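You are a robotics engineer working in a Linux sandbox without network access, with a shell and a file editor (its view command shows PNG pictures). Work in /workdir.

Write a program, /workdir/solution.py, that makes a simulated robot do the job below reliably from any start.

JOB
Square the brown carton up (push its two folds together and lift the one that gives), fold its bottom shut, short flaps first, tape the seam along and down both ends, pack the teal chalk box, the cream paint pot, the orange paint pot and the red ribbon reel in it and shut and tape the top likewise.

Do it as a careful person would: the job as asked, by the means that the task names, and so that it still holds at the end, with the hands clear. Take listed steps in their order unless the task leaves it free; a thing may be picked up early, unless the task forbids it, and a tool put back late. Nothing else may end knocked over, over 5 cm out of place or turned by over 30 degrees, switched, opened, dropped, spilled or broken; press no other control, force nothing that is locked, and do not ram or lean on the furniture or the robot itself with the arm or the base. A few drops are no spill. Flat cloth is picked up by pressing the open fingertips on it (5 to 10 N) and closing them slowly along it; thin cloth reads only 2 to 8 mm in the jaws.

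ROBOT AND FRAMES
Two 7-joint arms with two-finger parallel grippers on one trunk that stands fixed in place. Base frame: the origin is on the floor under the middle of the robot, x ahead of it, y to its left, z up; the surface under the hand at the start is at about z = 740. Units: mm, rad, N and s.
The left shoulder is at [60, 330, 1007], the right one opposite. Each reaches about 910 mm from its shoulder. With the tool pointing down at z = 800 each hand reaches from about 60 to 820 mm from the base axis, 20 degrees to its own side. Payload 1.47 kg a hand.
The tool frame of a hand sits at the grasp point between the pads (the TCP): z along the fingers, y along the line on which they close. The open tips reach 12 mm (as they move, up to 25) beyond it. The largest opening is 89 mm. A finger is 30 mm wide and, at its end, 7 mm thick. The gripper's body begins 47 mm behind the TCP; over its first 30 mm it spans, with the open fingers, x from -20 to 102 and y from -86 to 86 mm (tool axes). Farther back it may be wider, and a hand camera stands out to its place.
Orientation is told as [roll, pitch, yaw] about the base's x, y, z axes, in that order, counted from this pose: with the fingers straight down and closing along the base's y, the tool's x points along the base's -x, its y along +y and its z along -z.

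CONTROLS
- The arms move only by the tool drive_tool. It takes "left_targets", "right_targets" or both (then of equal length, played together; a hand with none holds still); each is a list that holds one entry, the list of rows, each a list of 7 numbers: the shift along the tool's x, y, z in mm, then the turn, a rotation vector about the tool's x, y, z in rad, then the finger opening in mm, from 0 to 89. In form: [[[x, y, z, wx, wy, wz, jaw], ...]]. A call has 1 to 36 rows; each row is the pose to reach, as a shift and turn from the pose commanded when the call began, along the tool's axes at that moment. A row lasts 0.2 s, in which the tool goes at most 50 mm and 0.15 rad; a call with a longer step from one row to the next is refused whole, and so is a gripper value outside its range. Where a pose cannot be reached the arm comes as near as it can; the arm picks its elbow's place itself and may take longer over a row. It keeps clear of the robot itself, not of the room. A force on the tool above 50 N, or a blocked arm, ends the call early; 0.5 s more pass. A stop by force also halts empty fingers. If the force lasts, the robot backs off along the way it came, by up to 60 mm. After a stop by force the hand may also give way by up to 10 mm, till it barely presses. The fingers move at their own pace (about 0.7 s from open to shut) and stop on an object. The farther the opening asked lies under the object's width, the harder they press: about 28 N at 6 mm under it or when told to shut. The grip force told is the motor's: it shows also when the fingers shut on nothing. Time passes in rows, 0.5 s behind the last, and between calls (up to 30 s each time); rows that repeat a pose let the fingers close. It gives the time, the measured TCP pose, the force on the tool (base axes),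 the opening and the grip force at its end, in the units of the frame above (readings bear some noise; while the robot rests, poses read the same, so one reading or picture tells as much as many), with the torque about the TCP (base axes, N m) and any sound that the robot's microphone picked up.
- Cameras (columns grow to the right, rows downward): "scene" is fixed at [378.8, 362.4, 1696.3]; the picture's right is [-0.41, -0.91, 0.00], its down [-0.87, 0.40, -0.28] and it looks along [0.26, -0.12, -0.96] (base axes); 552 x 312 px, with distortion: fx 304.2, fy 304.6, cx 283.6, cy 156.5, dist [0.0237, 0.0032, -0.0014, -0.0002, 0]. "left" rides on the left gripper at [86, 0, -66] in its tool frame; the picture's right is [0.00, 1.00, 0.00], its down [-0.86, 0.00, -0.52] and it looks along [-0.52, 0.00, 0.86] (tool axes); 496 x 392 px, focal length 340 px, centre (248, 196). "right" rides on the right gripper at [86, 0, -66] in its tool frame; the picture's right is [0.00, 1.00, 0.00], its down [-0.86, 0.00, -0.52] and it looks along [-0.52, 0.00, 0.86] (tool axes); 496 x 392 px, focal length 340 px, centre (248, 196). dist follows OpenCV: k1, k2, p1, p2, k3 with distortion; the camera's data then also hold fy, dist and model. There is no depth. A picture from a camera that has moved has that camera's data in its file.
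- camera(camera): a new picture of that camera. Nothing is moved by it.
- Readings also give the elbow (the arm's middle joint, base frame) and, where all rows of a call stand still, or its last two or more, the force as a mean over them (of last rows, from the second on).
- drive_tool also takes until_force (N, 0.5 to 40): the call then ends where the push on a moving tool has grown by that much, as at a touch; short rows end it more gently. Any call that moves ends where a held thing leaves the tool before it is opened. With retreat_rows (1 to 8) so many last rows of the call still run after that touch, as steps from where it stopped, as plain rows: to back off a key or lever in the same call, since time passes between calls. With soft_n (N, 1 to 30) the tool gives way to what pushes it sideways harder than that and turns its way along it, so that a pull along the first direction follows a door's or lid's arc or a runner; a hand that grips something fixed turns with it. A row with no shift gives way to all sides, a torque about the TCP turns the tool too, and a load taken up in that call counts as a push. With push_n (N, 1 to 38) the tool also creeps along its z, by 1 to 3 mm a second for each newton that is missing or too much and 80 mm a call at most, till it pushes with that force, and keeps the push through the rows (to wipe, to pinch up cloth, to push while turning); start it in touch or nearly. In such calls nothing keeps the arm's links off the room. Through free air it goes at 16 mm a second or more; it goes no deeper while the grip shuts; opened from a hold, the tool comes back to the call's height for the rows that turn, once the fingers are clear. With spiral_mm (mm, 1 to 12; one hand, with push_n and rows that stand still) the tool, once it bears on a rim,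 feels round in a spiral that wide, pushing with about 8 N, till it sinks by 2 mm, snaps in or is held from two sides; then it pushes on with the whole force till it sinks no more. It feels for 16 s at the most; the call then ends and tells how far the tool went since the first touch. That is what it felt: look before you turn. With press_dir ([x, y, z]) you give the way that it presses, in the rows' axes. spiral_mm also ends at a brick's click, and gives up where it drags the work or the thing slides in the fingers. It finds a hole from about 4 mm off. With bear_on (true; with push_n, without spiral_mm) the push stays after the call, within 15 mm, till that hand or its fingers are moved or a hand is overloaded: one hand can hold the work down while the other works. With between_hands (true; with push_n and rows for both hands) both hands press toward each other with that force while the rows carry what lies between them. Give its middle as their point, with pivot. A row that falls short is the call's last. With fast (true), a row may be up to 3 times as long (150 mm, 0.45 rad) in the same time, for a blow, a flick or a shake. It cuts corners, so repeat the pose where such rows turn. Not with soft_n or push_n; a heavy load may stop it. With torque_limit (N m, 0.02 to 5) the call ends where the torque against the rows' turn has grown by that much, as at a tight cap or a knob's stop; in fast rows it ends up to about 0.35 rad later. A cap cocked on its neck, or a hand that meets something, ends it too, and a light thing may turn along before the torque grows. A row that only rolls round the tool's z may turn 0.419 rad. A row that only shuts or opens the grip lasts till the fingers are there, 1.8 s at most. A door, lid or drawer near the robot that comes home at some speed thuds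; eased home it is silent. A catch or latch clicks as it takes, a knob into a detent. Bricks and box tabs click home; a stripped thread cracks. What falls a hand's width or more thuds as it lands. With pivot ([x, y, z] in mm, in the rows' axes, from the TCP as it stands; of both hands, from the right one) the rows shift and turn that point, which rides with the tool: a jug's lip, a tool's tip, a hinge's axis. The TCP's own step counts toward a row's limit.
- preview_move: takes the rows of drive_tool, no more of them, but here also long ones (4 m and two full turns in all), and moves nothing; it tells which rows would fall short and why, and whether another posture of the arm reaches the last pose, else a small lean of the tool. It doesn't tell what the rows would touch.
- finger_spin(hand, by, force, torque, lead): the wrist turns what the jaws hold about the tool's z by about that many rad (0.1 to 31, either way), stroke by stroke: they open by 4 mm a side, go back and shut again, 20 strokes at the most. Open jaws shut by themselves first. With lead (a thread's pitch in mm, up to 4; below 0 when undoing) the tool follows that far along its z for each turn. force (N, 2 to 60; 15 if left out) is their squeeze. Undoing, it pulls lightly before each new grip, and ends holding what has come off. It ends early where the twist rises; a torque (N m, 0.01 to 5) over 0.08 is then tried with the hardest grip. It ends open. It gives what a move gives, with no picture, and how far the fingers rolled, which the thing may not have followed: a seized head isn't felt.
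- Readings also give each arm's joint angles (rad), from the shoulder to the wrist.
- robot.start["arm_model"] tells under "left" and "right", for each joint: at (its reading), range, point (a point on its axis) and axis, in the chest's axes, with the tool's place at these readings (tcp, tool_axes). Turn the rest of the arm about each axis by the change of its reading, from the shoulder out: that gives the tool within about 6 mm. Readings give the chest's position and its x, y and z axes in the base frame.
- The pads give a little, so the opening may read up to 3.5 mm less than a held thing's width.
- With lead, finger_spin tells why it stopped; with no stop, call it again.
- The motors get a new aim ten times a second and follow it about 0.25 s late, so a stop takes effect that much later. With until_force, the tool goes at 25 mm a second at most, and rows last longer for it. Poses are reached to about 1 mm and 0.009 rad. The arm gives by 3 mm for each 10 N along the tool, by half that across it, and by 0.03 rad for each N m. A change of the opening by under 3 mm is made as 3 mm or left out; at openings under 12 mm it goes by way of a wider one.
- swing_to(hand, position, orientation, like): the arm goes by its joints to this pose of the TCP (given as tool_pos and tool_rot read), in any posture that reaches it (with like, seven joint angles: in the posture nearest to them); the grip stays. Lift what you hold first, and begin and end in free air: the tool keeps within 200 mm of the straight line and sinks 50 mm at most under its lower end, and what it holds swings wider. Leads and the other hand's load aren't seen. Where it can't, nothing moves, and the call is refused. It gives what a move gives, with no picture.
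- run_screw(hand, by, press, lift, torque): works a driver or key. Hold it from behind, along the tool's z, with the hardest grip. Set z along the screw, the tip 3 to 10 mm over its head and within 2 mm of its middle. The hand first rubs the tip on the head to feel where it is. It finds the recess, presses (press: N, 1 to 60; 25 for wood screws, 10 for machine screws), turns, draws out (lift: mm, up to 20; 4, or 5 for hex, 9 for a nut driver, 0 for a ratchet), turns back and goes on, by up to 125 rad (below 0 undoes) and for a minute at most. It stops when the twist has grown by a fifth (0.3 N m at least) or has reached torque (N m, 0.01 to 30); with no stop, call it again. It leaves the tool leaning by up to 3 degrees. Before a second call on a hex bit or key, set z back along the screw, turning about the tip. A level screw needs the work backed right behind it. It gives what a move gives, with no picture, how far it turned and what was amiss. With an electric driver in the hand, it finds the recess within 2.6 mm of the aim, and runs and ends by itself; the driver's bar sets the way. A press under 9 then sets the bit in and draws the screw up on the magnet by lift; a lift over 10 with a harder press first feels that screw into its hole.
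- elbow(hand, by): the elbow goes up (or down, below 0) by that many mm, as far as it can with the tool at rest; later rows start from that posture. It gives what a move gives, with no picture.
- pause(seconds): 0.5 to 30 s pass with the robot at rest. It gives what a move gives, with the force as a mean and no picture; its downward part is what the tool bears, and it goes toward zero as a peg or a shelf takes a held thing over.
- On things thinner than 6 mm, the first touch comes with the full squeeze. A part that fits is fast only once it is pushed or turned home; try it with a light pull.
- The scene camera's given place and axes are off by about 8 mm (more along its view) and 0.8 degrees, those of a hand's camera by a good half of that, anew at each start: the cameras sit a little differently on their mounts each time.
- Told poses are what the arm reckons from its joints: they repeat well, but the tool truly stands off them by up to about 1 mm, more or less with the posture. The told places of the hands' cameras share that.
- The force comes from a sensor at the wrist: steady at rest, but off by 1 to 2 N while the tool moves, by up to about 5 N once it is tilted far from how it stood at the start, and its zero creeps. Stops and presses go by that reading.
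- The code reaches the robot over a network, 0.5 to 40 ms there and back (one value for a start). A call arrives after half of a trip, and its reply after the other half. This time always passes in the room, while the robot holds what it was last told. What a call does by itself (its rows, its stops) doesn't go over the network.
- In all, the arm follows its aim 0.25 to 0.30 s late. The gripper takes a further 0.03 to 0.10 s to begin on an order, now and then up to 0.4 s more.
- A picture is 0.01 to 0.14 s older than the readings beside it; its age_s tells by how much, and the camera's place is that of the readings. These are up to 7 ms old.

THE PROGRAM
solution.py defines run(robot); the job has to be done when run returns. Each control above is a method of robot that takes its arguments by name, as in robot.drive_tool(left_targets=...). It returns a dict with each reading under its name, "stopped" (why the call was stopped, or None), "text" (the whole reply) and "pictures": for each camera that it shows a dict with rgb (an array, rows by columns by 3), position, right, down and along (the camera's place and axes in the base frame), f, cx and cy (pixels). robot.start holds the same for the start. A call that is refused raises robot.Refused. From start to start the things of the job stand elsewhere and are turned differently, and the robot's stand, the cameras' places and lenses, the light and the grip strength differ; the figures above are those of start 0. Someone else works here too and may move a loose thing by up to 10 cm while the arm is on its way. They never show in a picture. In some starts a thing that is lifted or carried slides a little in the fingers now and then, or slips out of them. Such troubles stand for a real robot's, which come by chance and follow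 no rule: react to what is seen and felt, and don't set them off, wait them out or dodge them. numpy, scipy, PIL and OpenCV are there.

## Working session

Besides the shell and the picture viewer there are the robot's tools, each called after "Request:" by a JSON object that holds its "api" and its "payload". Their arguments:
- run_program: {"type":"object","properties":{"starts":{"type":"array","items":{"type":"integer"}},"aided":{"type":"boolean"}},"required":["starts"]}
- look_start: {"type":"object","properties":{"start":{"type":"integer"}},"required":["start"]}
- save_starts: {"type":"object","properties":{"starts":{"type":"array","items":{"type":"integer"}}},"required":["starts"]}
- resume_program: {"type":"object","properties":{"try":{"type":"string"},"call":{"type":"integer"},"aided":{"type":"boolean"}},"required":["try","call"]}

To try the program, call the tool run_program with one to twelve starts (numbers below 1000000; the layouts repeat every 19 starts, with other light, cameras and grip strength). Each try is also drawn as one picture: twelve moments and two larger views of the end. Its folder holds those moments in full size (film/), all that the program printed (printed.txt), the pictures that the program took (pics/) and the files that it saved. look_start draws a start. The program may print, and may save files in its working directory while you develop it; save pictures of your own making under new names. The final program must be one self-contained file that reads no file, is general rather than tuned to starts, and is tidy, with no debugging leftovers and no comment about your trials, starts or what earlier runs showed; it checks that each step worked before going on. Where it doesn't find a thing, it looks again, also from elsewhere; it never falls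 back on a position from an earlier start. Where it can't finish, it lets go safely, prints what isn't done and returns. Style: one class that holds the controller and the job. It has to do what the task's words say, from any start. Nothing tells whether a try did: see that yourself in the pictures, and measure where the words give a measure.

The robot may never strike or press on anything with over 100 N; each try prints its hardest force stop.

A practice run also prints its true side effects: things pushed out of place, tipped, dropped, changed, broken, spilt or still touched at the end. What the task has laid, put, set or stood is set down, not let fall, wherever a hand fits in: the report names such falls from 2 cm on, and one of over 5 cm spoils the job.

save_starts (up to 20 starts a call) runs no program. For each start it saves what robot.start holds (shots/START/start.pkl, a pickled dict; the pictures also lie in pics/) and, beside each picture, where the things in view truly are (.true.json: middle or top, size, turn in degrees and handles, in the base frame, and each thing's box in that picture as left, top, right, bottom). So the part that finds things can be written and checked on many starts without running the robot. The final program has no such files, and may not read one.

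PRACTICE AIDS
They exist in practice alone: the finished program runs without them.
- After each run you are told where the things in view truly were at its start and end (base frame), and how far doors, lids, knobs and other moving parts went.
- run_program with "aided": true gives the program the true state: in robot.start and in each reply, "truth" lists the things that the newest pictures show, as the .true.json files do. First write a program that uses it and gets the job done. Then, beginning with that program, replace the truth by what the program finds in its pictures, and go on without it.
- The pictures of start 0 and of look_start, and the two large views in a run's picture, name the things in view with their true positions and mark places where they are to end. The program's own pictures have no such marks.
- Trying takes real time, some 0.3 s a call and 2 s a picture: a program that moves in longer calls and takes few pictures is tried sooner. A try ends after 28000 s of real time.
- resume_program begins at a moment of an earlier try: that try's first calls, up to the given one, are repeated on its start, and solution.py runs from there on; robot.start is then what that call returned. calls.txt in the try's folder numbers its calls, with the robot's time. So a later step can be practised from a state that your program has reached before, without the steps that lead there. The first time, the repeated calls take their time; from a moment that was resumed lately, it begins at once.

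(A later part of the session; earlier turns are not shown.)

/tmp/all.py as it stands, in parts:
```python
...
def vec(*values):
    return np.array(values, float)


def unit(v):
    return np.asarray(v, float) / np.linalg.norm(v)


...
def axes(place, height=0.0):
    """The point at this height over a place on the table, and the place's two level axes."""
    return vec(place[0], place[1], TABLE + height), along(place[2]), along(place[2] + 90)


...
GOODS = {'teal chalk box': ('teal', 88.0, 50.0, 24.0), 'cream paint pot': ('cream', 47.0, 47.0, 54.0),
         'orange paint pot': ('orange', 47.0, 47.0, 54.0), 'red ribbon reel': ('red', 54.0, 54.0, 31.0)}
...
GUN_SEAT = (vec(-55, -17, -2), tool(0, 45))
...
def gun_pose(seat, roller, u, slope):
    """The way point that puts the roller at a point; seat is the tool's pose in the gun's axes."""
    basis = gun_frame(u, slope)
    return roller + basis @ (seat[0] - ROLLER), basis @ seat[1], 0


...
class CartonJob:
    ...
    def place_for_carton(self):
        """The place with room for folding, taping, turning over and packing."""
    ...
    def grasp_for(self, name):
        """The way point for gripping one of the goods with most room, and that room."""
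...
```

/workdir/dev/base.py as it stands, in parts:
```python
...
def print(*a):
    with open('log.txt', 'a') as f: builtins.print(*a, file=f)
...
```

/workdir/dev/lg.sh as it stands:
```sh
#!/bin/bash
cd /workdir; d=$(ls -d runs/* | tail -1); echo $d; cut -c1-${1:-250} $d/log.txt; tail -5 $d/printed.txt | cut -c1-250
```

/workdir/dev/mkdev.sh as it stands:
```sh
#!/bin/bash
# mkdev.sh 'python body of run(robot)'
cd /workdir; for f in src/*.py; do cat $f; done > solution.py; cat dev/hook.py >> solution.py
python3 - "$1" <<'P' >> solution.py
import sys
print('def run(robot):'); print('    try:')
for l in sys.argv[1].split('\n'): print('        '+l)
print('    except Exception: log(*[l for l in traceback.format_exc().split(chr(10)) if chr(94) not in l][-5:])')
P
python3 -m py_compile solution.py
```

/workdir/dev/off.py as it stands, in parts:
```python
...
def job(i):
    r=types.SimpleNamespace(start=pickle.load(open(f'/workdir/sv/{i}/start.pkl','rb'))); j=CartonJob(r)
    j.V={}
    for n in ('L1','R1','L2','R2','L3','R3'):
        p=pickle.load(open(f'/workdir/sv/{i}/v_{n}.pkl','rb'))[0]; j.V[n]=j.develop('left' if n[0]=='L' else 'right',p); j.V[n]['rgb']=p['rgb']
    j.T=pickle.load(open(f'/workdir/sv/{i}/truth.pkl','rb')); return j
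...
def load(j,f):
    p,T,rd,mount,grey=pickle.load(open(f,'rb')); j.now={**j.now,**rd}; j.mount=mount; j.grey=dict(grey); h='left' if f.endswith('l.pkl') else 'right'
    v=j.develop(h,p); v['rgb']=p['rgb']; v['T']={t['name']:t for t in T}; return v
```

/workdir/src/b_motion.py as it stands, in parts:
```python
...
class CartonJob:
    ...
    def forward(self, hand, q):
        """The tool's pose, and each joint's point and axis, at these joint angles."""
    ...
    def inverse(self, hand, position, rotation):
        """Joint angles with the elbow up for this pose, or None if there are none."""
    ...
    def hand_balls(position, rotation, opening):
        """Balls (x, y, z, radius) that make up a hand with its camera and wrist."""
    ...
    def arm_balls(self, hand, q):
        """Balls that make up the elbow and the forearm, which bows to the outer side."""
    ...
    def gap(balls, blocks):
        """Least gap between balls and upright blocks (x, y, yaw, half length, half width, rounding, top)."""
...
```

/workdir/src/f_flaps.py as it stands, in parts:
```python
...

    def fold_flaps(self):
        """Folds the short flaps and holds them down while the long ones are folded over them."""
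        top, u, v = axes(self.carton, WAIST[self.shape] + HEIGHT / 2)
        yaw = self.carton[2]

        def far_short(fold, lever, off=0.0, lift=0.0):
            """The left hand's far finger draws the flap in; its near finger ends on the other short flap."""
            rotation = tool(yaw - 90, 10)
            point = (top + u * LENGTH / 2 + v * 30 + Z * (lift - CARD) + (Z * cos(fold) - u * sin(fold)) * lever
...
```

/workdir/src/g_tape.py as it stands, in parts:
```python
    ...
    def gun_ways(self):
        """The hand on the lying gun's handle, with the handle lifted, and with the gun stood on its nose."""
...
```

```bash
cd /workdir; dev/lg.sh 200 | sed -E 's/fold_flaps//; s/ +/ /g; s/ t90//' | sed -n '14,42p'; cat dev/t7.py | head -40
```

```text
 #143 <r l[515 60 924] F[ 1.2 -1.8 5. ] w90 r[425 62 939] F[0.9 0.4 1.2] w0 C[476 -26 864] y-24 lB=90 lW=91 rB=91
 #144 <r l[515 60 923] F[ 1.3 -0.7 5.1] w90 r[427 61 968] F[ 0. 0.2 -0.1] w0 C[476 -26 864] y-24 fB=-1 lB=90 lW=91 rB=91
 #145 <r l[515 60 923] F[ 1.2 -0.6 4.7] w90 r[ 415 67 1040] F[ 0. 0.1 -0.2] w0 C[476 -26 864] y-24 fB=-1 lB=91 lW=91 rB=91
 #146 <r l[514 60 922] F[ 0.8 -0.5 4.1] w90 r[ 392 0 1060] F[0.5 0.3 0.1] w0 C[476 -26 864] y-24 fB=-1 lB=91 lW=91 rB=92
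 #147 <r l[514 60 922] F[ 0.7 -0.4 4.3] w90 r[ 391 0 1018] F[0.5 0. 0. ] w0 C[476 -26 864] y-24 fB=-1 lB=92 lW=91 rB=92
 #148 <r l[514 60 922] F[ 0.6 -0.2 4.5] w90 r[ 392 0 1011] F[ 0.8 -0.2 0.7] w0 C[476 -26 864] y-24 lB=92 lW=91 rB=92
 #149 <r l[514 60 922] F[ 0.8 -0.4 4.2] w90 r[ 391 1 1011] F[0.8 0.1 3.4] w0 C[476 -26 864] y-24 lB=92 lW=91 rB=92
 #150 <r l[514 60 922] F[ 0.7 -0.5 4.2] w90 r[ 391 1 1011] F[ 0.8 -0.1 3.4] w0 C[476 -26 864] y-24 lB=92 lW=91 rB=92
 #151 <r l[514 60 922] F[ 0.8 -0.5 4.2] w90 r[ 391 1 1011] F[ 0.7 -0.1 5. ] w0 C[476 -26 864] y-24 lB=92 lW=91 rB=92
 #152 <r l[514 60 922] F[ 0.8 -0.3 4.1] w90 r[ 394 6 1011] F[ 1.2 -1.4 6.4] w0 C[476 -26 864] y-24 fB=4 lB=92 lW=91 rB=92
 #153 <r l[514 61 922] F[1. 0.1 4.1] w90 r[ 396 10 1010] F[-1. -1.3 6.8] w0 C[476 -25 864] y-24 fB=7 lB=92 lW=91 rB=92
 #154 <r l[514 61 922] F[1. 0.4 4.1] w90 r[ 398 15 1010] F[-0.2 -2.5 7.2] w0 C[476 -25 864] y-24 fB=11 lB=92 lW=91 rB=92
 #155 <r l[514 61 922] F[1.1 1. 4.2] w90 r[ 400 19 1009] F[-0.8 -2.5 8.1] w0 C[477 -25 864] y-24 bT=1 fB=14 lB=92 lW=91 rB=92
 #156 <r l[514 61 922] F[1.3 1.1 4.3] w90 r[ 402 23 1008] F[-0.8 -2.5 7.2] w0 C[477 -25 864] y-24 bT=1 fB=17 lB=92 lW=91 rB=92
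 #157 <r l[514 61 922] F[1.3 1.2 4.2] w90 r[ 404 28 1006] F[-0.5 -2.3 7.1] w0 C[477 -25 864] y-24 bT=1 fB=21 lB=92 lW=91 rB=92
 #158 <r l[514 61 922] F[1.4 0.8 4.2] w90 r[ 405 32 1004] F[-0.9 -1.4 8. ] w0 C[477 -25 864] y-24 bT=1 fB=25 lB=92 lW=91 rB=92
 #159 <r l[514 61 922] F[1.3 0.9 4.2] w90 r[ 408 36 1002] F[-0.7 -0.9 7.2] w0 C[477 -25 864] y-24 bT=1 fB=29 lB=92 lW=91 rB=92
 #160 <r l[514 61 922] F[1.1 0.7 4.5] w90 r[409 40 999] F[-0.3 -0.6 7. ] w0 C[477 -25 864] y-24 bT=1 fB=34 lB=92 lW=91 rB=92
 #161 <r l[514 61 922] F[1. 0.3 4.2] w90 r[411 44 996] F[-0.5 0.1 7.1] w0 C[476 -25 864] y-24 fB=37 lB=92 lW=91 rB=92
 #162 <r l[514 61 922] F[1.1 0.1 4.3] w90 r[413 48 993] F[ 0.3 -0.2 6.6] w0 C[476 -25 864] y-24 fB=42 lB=92 lW=91 rB=92
 #163 <r l[514 60 922] F[1.1 0. 4. ] w90 r[414 51 989] F[0.1 0.3 6. ] w0 C[476 -25 864] y-24 fB=46 lB=92 lW=91 rB=92
 #164 <r l[513 60 960] F[-0.3 -0.2 0.1] w89 r[414 51 988] F[-0.2 0.2 5.6] w0 C[476 -25 864] y-24 fB=46 lB=86 lW=91 rB=87
 #165 <r l[ 527 88 1030] F[ 0. 0.2 -0.2] w89 r[414 51 988] F[-0.1 0. 5.6] w0 C[476 -25 864] y-24 fB=46 lB=86 lW=91 rB=87
 #166 <r l[ 527 87 1030] F[-0.1 0. -0.2] w89 r[413 47 976] F[0.5 0.3 5.6] w0 C[476 -25 864] y-24 fB=53 lB=87 lW=91 rB=88
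 #167 <r l[ 527 87 1030] F[-0.2 0. -0.1] w89 r[413 46 965] F[0.8 0.2 6.5] w0 C[476 -25 864] y-24 fB=59 lB=87 lW=91 rB=88
 #168 <r l[ 527 87 1030] F[-0.1 0.1 -0.2] w89 r[413 46 959] F[0.6 1.2 8.8] w0 C[476 -26 864] y-24 fB=67 lB=88 lW=91 rB=88
 #169 <r l[ 527 88 1030] F[ 0. 0. -0.2] w89 r[414 49 948] F[0.8 0.2 6.9] w0 C[476 -26 864] y-24 fB=82 lB=89 lW=91 rB=89
 #170 <r l[ 485 188 1061] F[-0.6 0.2 0.2] w0 r[414 49 947] F[0.9 0.3 6. ] w0 C[476 -27 864] y-24 fB=84 lB=89 lW=91 rB=89
 #171 <r l[ 479 176 1001] F[-0.4 0. 0.1] w0 r[414 49 947] F[0.8 0.4 5.9] w0 C[476 -27 864] y-24 fB=84 lB=89 lW=91 rB=89
from off import *
for i in range(19):
    j=job(i); r=pickle.load(open(f'/workdir/sv/{i}/room.pkl','rb'))
    j.front,j.side,j.leaflet,j.carton,j.places=r['front'],r['side'],r['leaflet'],vec(*r['blank']),r['places']
    ch=j.choose; out=[]
    def c2(o,b,**k):
        v=ch(o,b,**k); out.append(round(v[1])); return v
    j.choose=c2
    t=time.time(); g=j.place_for_blank(); t1=time.time()
    rt=j.drag_route(g) if np.linalg.norm(g-j.carton)>8 else None; t2=time.time()
    st=j.place_for_carton(); t3=time.time()
    b=j.carton; j.carton=vec(*st[:2],-5); G=[]
    for n in GOODS:
        w,_=j.grasp_for(n); G.append(round(heading(w[1][:,0]))); j.places={k:v for k,v in j.places.items() if k!=n}
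    print(i,b.round(),g.round(),None if rt is None else rt[7][:2].round(),'st',st,out,G,'%.1f %.1f %.1f %.1f'%(t1-t,t2-t1,t3-t2,time.time()-t3))
```

```bash
cd /workdir; cat >> dev/off.py <<'E'
def room(i):
    j=job(i); r=pickle.load(open(f'/workdir/sv/{i}/room.pkl','rb'))
    j.front,j.side,j.leaflet,j.carton,j.places=r['front'],r['side'],r['leaflet'],vec(*r['blank']),r['places']; return j
I=lambda v: np.round(v).astype(int)
E
cat > dev/t16.py <<'E'
from off import *
for i in range(19):
    j=room(i); st=j.place_for_carton(); j.carton=vec(*st[:2],-5)
    g,l,t=j.gun_ways()
    def slack(p,R):
        return next((d for d in range(60,-150,-5) if j.inverse('right',p+unit(p-vec(60,-330,p[2]))*d,R) is not None),None)
    out=[]
    for n in GOODS:
        w,r=j.grasp_for(n); out.append('%s:%d'%(I(j.places[n][:3 if n[0]=='t' else 2]),r)); j.places={k:v for k,v in j.places.items() if k!=n}
    print(i,int(j.front),int(j.side),I(st),'gun',I(j.places['gun']),slack(*g[:2]),slack(*t[-1][:2]),slack(t[-1][0]+Z*60,t[-1][1]),*out)
j=room(1)
for st in ((470,45,-25),(472.5,80.9,-25.4)):
    top,u,v=axes(st,175.5)
    for s,h,sl in ((-134,-12,34),(-120,-55,34),(-120,-55,50),(-160,-45,50),(-170,40,50)):
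        w=gun_pose(GUN_SEAT,top+u*s+Z*h,u,sl); q=j.inverse('right',*w[:2]); b=j.arm_balls('right',q); hb=j.hand_balls(*w)
        print(st,s,h,sl,I(w[0]),I(j.forward('right',q)[2][5]),I(q*10),'%.0f %.0f'%(j.gap(b,[(60,330,0,0,0,0,1400)]),j.gap(hb,[(60,330,0,0,0,0,1400)])))
E
cd dev; python3 t16.py; sed -n 165,175p ../runs/058_start1/calls.txt
```

```text
0 386 528 [511  30 -25] gun [ 603 -267   34] 60 40 20 [623 425  69]:18 [721 465]:18 [546 306]:18 [827 406]:-100
1 236 474 [470  45 -25] gun [ 459 -300   14] 60 60 60 [579 355  55]:18 [490 285]:18 [388 333]:18 [592 251]:18
2 288 576 [440  60 -25] gun [ 497 -228   13] 60 60 60 [580 453   9]:18 [467 432]:18 [436 521]:18 [688 488]:14
3 287 476 [500  45 -25] gun [ 519 -296   10] 60 60 60 [585 427  61]:-29 [346 259]:18 [693 366]:18 [492 366]:17
4 285 476 [500  45 -25] gun [ 536 -307    0] 60 60 60 [490 272  -6]:18 [356 326]:18 [438 367]:18 [629 275]:18
5 388 574 [513  45 -25] gun [ 582 -225   19] 60 50 30 [620 452 -66]:18 [602 356]:18 [526 394]:18 [751 452]:17
6 387 576 [497 120 -25] gun [ 581 -146    7] 60 35 15 [624 497 -98]:-8 [508 376]:17 [625 383]:18 [731 390]:18
7 437 524 [547  45 -25] gun [ 712 -234    5] 60 -75 -95 [709 372  17]:18 [572 372]:18 [621 454]:18 [763 468]:-19
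8 384 474 [509  45 -25] gun [ 700 -286    2] 60 -60 -80 [679 376  40]:12 [463 251]:18 [546 353]:18 [670 224]:18
9 336 524 [506  45 -25] gun [ 582 -243    8] 60 55 35 [580 365 -41]:18 [493 488]:4 [457 347]:18 [688 369]:18
10 337 524 [477  45 -25] gun [ 619 -222    1] 60 15 -5 [ 601  408 -135]:18 [386 293]:18 [404 437]:18 [544 308]:18
11 436 524 [546  45 -25] gun [ 669 -246   10] 60 -35 -55 [ 574  448 -136]:1 [720 313]:18 [801 269]:18 [821 410]:-100
12 287 474 [485  45 -25] gun [ 501 -317   23] 60 60 60 [ 439  304 -133]:18 [408 406]:17 [663 336]:18 [345 239]:18
13 235 472 [440  45 -25] gun [ 449 -345    4] 60 60 60 [439 274 166]:18 [393 383]:18 [291 385]:18 [642 326]:18
14 236 478 [440  45 -25] gun [ 482 -296   31] 60 60 60 [463 308  37]:18 [397 430]:9 [563 365]:18 [356 345]:18
15 286 522 [515  45 -25] gun [ 598 -231    5] 60 35 15 [396 341 107]:18 [457 469]:18 [552 428]:18 [724 413]:16
16 287 524 [455  45 -25] gun [ 519 -246   10] 60 60 60 [566 488 -26]:-37 [349 390]:18 [674 435]:18 [712 340]:2
17 386 472 [511  45 -25] gun [ 619 -274   17] 60 20 0 [451 262  90]:18 [804 307]:18 [450 367]:18 [635 312]:18
18 287 574 [515  75 -25] gun [ 487 -146   12] 60 60 60 [ 629  416 -108]:18 [440 359]:18 [446 534]:11 [528 463]:18
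(470, 45, -25) -134 -12 34 [ 219  164 1042] [  56   12 1172] [ 16  -1   0  23 -14  10 -22] 235 164
(470, 45, -25) -120 -55 34 [232 158 999] [  69   12 1136] [ 16  -1   0  24 -15  10 -21] 229 175
(470, 45, -25) -120 -55 50 [ 271  140 1033] [ 143  -29 1181] [ 13  -2   0  24 -14   6 -22] 300 224
(470, 45, -25) -160 -45 50 [ 235  157 1043] [ 107  -12 1190] [ 14  -2   0  23 -13   7 -22] 275 191
(470, 45, -25) -170 40 50 [ 226  161 1128] [  90  -15 1259] [ 15  -3   0  22 -11   8 -25] 290 183
(472.5, 80.9, -25.4) -134 -12 34 [ 222  202 1042] [  58   51 1171] [ 16   0   0  22 -14  10 -22] 197 131
(472.5, 80.9, -25.4) -120 -55 34 [235 196 999] [  71   50 1135] [ 16   1   0  22 -15  10 -21] 192 142
(472.5, 80.9, -25.4) -120 -55 50 [ 274  177 1033] [ 145   10 1181] [ 13  -1   0  23 -14   6 -22] 264 194
(472.5, 80.9, -25.4) -160 -45 50 [ 238  194 1043] [ 109   26 1190] [ 14  -1   0  22 -13   7 -22] 238 159
(472.5, 80.9, -25.4) -170 40 50 [ 229  199 1128] [  92   24 1260] [ 15  -2   0  21 -11   8 -25] 253 151
165 400.7 s drive_tool
166 404.3 s drive_tool
167 405.8 s drive_tool
168 407.4 s drive_tool
169 408.9 s drive_tool
170 410.3 s drive_tool
171 411.6 s drive_tool
172 416.4 s drive_tool
173 424.2 s drive_tool
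174 430.3 s drive_tool
175 431.3 s drive_tool
```

```bash
cd /workdir; dev/mkdev.sh "j=resumed(robot,'058_start1',144); j.now=robot.start; j.sync(); j.jaw={'left':0,'right':0}
log(I(j.joints('left')*10), I(j.joints('right')*10), I(j.pose('left')[0]), I(j.pose('right')[0]), robot.start['left_elbow'], robot.start['right_elbow'])
def pv(w):
    o,b=j.aim['right']; rows=j.between(j.way('right'),w,12)
    r=robot.preview_move(right_targets=[[[float(x) for x in (*(b.T@(p-o)),*rotation_between(b,R),0)] for p,R,_ in rows]])
    return r['text']
for k in range(2):
    for dx in (-30,0,30):
        out=[]
        for dy in (-50,-25,0,25,50):
            top,u,v=axes((472.5+dx,80.9+dy,-25.4),175.5); t=pv(gun_pose(j.seat,top-u*134-Z*12,u,34))
            m=re.findall(r'short by ([0-9.]+) mm',t); out.append(m[-1] if m else '-')
        log(dx,out)
    log(t[:500]); top,u,v=axes((472.5,80.9+25,-25.4),175.5); log(pv(gun_pose(j.seat,top-u*134-Z*12,u,34))[:700])
    if k==0: j.shift('left',Z*60); j.move('left',(vec(600,300,1100),)); log(j.now['left_elbow'])"
```

```text
(no output)
```

Request:
{"api": "resume_program", "payload": {"try": "058_start1", "call": 171}}

```text
start 1: the program ran to its end; ended at 415 s after 34 calls; force stops 0; side effects: tape gun is still touched; picture: runs/062_start1/film.png
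truly, at the start (base frame, mm): brown carton middle [499.0, 70.0, 742.0], turned -95.0 degrees; teal chalk box middle [579.0, 355.0, 752.0], turned 55.0 degrees; brown carton inside top [457.0, 73.0, 819.0], turned -95.0 degrees; cream paint pot middle [490.0, 285.0, 767.0], turned 79.0 degrees; orange paint pot middle [388.0, 333.0, 767.0], turned 154.0 degrees; red ribbon reel middle [592.0, 251.0, 755.0], turned 109.0 degrees; brown carton back wall middle [487.0, -80.0, 751.0], turned to 178.0 degrees (shut 90.0, open 0.0); brown carton back bottom flap middle [401.0, -73.0, 751.0], turned to 0.0 degrees (shut 90.0, open 0.0); brown carton back top flap middle [573.0, -87.0, 751.0], turned to 0.0 degrees (shut 90.0, open 0.0); brown carton front bottom flap middle [413.0, 76.0, 742.0], turned to -0.0 degrees (shut 90.0, open 0.0); brown carton left wall middle [502.0, 105.0, 748.0], turned to 2.0 degrees (shut 90.0, open 0.0); brown carton left bottom flap middle [420.0, 111.0, 748.0], turned to 0.0 degrees (shut 90.0, open 0.0); brown carton front top flap middle [585.0, 63.0, 742.0], turned to -0.0 degrees (shut 90.0, open 0.0); red tape gun middle [459.0, -300.0, 769.0], turned 14.0 degrees; brown carton left top flap middle [584.0, 98.0, 748.0], turned to 0.0 degrees (shut 90.0, open 0.0); carton leaflet middle [784.0, 4.0, 873.0], turned -85.0 degrees
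truly, at the end (base frame, mm): brown carton middle [439.0, 11.0, 864.0], turned -26.0 degrees; teal chalk box middle [579.0, 355.0, 752.0], turned 55.0 degrees; brown carton inside top [473.0, 80.0, 906.0], turned -26.0 degrees; cream paint pot middle [490.0, 285.0, 767.0], turned 79.0 degrees; orange paint pot middle [388.0, 333.0, 767.0], turned 154.0 degrees; red ribbon reel middle [592.0, 251.0, 755.0], turned 109.0 degrees; red tape gun middle [327.0, 149.0, 1064.0], turned -26.0 degrees; brown carton left bottom flap middle [406.0, 112.0, 908.0], turned to 90.0 degrees (shut 90.0, open 0.0); brown carton left wall middle [372.0, 129.0, 864.0], turned to 89.9 degrees (shut 90.0, open 0.0); brown carton back bottom flap middle [490.0, 115.0, 912.0], turned to 90.3 degrees (shut 90.0, open 0.0); brown carton front bottom flap middle [456.0, 46.0, 912.0], turned to 90.3 degrees (shut 90.0, open 0.0); brown carton back wall middle [506.0, 150.0, 864.0], turned to 90.1 degrees (shut 90.0, open 0.0); brown carton right bottom flap middle [539.0, 48.0, 908.0], turned to 90.0 degrees (shut 90.0, open 0.0); brown carton left top flap middle [372.0, 129.0, 782.0], turned to 0.0 degrees (shut 90.0, open 0.0); brown carton back top flap middle [506.0, 149.0, 778.0], turned to 1.1 degrees (shut 90.0, open 0.0); brown carton front top flap middle [440.0, 12.0, 778.0], turned to 0.9 degrees (shut 90.0, open 0.0)
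truly, parts that move: brown carton back wall turns from 90 (shut) to 0 (open) degrees: 178 at the start, 45 to 178 on the way, 90.1 at the end; brown carton back bottom flap turns from 90 (shut) to 0 (open) degrees: 0 at the start, 0 to 90.3 on the way, 90.3 at the end; brown carton back top flap turns from 90 (shut) to 0 (open) degrees: 0 at the start, 0 to 3.1 on the way, 1.1 at the end; brown carton front bottom flap turns from 90 (shut) to 0 (open) degrees: -0 at the start, -1.5 to 90.3 on the way, 90.3 at the end; brown carton left wall turns from 90 (shut) to 0 (open) degrees: 2 at the start, 2 to 135 on the way, 89.9 at the end; brown carton left bottom flap turns from 90 (shut) to 0 (open) degrees: 0 at the start, 0 to 90 on the way, 90 at the end; brown carton front top flap turns from 90 (shut) to 0 (open) degrees: -0 at the start, -1.2 to 1.2 on the way, 0.9 at the end; brown carton left top flap turns from 90 (shut) to 0 (open) degrees: 0 at the start, 0 to 0 on the way, 0 at the end
```

```bash
cd /workdir; dev/lg.sh 700
```

```text
runs/062_start1
[ 1  2  2 19  4 11 -3] [-1 -8 13 23  4  2 28] [519 109 937] [ 284  173 1093] [164.9, 305.9, 1283.9] [-131.0, -251.9, 1221.8]
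-30 ['-', '-', '8.0', '9.0', '11.0']
0 ['-', '-', '6.0', '7.0', '9.0']
30 ['-', '-', '5.0', '7.0', '8.0']
right hand would fall short: row 8, 9, 10, 11, 12 (row 8: the arm would meet the robot's body; short by 8.0 mm and 0.017 rad; no clear posture reaches the last pose from here; it does with the tool turned by [-0.052, 0.227, 0.105] rad about the base axes)
right hand would fall short: row 9, 10, 11, 12 (row 9: the arm would meet the robot's body; short by 7.0 mm and 0.017 rad; no clear posture reaches the last pose from here; it does with the tool turned by [0.052, 0.122, 0.227] rad about the base axes)
  #146 WALL -0 run<<module> [-1  4  0 12  3 17 -5] [ 600  299 1093]
[220.1, 346.1, 1257.0]
-30 ['-', '-', '8.0', '10.0', '10.0']
0 ['-', '-', '6.0', '8.0', '9.0']
30 ['-', '-', '5.0', '7.0', '8.0']
right hand would fall short: row 8, 9, 10, 11, 12 (row 8: the arm would meet the robot's body; short by 8.0 mm and 0.017 rad; no clear posture reaches the last pose from here; it does with the tool turned by [-0.122, 0.471, 0.209] rad about the base axes)
right hand would fall short: row 7, 8, 9, 10, 11, 12 (row 7: the arm would meet the robot's body; short by 8.0 mm and 0.017 rad; no clear posture reaches the last pose from here; it does with the tool turned by [0.105, 0.227, 0.454] rad about the base axes)
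```

```bash
cd /workdir; dev/mkdev.sh "j=resumed(robot,'058_start1',144); j.now=robot.start; j.sync(); j.jaw={'left':0,'right':0}
def pv(*ws):
    o,b=j.aim['right']; rows=j.between(j.way('right'),ws[0],10)+j.between(ws[0],ws[1],3)
    t=robot.preview_move(right_targets=[[[float(x) for x in (*(b.T@(p-o)),*rotation_between(b,R),0)] for p,R,_ in rows]])['text']
    return '-' if 'short' not in t else ('N' if 'no clear' in t else 'p')+('b' if 'body' in t else t[t.find('(row')+8:][:22])
for level in (175.5,103):
  for yaw in (-15,-25,-35):
    for x in (440,480,520,560):
        out=[]
        for y in (-15,15,45,75,105,135):
            top,u,v=axes((x,y,yaw),level); out.append(pv(gun_pose(j.seat,top-u*134-Z*12,u,34),gun_pose(j.seat,top-u*120-Z*55,u,34)))
        log(level,yaw,x,*out)"
```

```text
(no output)
```

Request:
{"api": "resume_program", "payload": {"try": "058_start1", "call": 171}}

```text
start 1: the program ran to its end; ended at 413 s after 144 calls; force stops 0; side effects: kit carton back bottom is still touched; tape gun is still touched; picture: runs/063_start1/film.png
truly, at the start (base frame, mm): brown carton middle [499.0, 70.0, 742.0], turned -95.0 degrees; teal chalk box middle [579.0, 355.0, 752.0], turned 55.0 degrees; brown carton inside top [457.0, 73.0, 819.0], turned -95.0 degrees; cream paint pot middle [490.0, 285.0, 767.0], turned 79.0 degrees; orange paint pot middle [388.0, 333.0, 767.0], turned 154.0 degrees; red ribbon reel middle [592.0, 251.0, 755.0], turned 109.0 degrees; brown carton back wall middle [487.0, -80.0, 751.0], turned to 178.0 degrees (shut 90.0, open 0.0); brown carton back bottom flap middle [401.0, -73.0, 751.0], turned to 0.0 degrees (shut 90.0, open 0.0); brown carton back top flap middle [573.0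, -87.0, 751.0], turned to 0.0 degrees (shut 90.0, open 0.0); brown carton front bottom flap middle [413.0, 76.0, 742.0], turned to -0.0 degrees (shut 90.0, open 0.0); brown carton left wall middle [502.0, 105.0, 748.0], turned to 2.0 degrees (shut 90.0, open 0.0); brown carton left bottom flap middle [420.0, 111.0, 748.0], turned to 0.0 degrees (shut 90.0, open 0.0); brown carton front top flap middle [585.0, 63.0, 742.0], turned to -0.0 degrees (shut 90.0, open 0.0); red tape gun middle [459.0, -300.0, 769.0], turned 14.0 degrees; brown carton left top flap middle [584.0, 98.0, 748.0], turned to 0.0 degrees (shut 90.0, open 0.0); carton leaflet middle [784.0, 4.0, 873.0], turned -85.0 degrees
truly, at the end (base frame, mm): brown carton middle [439.0, 11.0, 864.0], turned -26.0 degrees; brown carton inside top [473.0, 80.0, 906.0], turned -26.0 degrees; cream paint pot middle [490.0, 285.0, 767.0], turned 79.0 degrees; orange paint pot middle [388.0, 333.0, 767.0], turned 154.0 degrees; red ribbon reel middle [592.0, 251.0, 755.0], turned 109.0 degrees; brown carton back bottom flap middle [490.0, 115.0, 912.0], turned to 90.3 degrees (shut 90.0, open 0.0); brown carton right bottom flap middle [539.0, 48.0, 908.0], turned to 90.0 degrees (shut 90.0, open 0.0); red tape gun middle [327.0, 149.0, 1064.0], turned -26.0 degrees; brown carton back wall middle [506.0, 150.0, 864.0], turned to 90.1 degrees (shut 90.0, open 0.0); brown carton front bottom flap middle [456.0, 46.0, 912.0], turned to 90.3 degrees (shut 90.0, open 0.0); brown carton left bottom flap middle [406.0, 112.0, 908.0], turned to 90.0 degrees (shut 90.0, open 0.0); brown carton right wall middle [574.0, 32.0, 864.0], turned to 89.9 degrees (shut 90.0, open 0.0); brown carton left wall middle [372.0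, 129.0, 864.0], turned to 89.9 degrees (shut 90.0, open 0.0); brown carton front top flap middle [440.0, 12.0, 778.0], turned to 0.9 degrees (shut 90.0, open 0.0); brown carton left top flap middle [372.0, 129.0, 782.0], turned to 0.0 degrees (shut 90.0, open 0.0); carton leaflet middle [784.0, 4.0, 873.0], turned -85.0 degrees
truly, parts that move: brown carton back wall turns from 90 (shut) to 0 (open) degrees: 178 at the start, 90.1 to 178 on the way, 90.1 at the end; brown carton back bottom flap turns from 90 (shut) to 0 (open) degrees: 0 at the start, 0 to 90.3 on the way, 90.3 at the end; brown carton back top flap turns from 90 (shut) to 0 (open) degrees: 0 at the start, 0 to 0 on the way, 0 at the end; brown carton front bottom flap turns from 90 (shut) to 0 (open) degrees: -0 at the start, -0 to 90.3 on the way, 90.3 at the end; brown carton left wall turns from 90 (shut) to 0 (open) degrees: 2 at the start, 2 to 89.9 on the way, 89.9 at the end; brown carton left bottom flap turns from 90 (shut) to 0 (open) degrees: 0 at the start, 0 to 90 on the way, 90 at the end; brown carton front top flap turns from 90 (shut) to 0 (open) degrees: -0 at the start, -0 to 0.9 on the way, 0.9 at the end; brown carton left top flap turns from 90 (shut) to 0 (open) degrees: 0 at the start, 0 to 0 on the way, 0 at the end
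```

```bash
cd /workdir; dev/lg.sh 200
```

```text
runs/063_start1
175.5 -15 440 - - - - - Nthe arm would meet the
175.5 -15 480 - - - - - -
175.5 -15 520 - - - - - -
175.5 -15 560 - - - - - -
175.5 -25 440 - - - Nthe arm would meet the Nb Nb
175.5 -25 480 - - - pb pb Nb
175.5 -25 520 - - - pb pb pb
175.5 -25 560 - - - pb pb pb
175.5 -35 440 - pb Nb Nb Nb Nb
175.5 -35 480 - pb pb Nb Nb Nb
175.5 -35 520 pb pb pb Nb Nb Nb
175.5 -35 560 pb pb pb pb Nb Nb
103 -15 440 pb - - - - pthe arm would meet the
103 -15 480 pb - - - - pb
103 -15 520 pb - - - pb pb
103 -15 560 - - - - pb pb
103 -25 440 - - - pb Nb Nb
103 -25 480 - - - pb pb Nb
103 -25 520 - - pb pb pb pb
103 -25 560 - pb pb pb pb pb
103 -35 440 - pb Nb Nb Nb Nb
103 -35 480 pb pb pb Nb Nb Nb
103 -35 520 pb pb pb Nb Nb Nb
103 -35 560 pb pb pb pb Nb Nb
```

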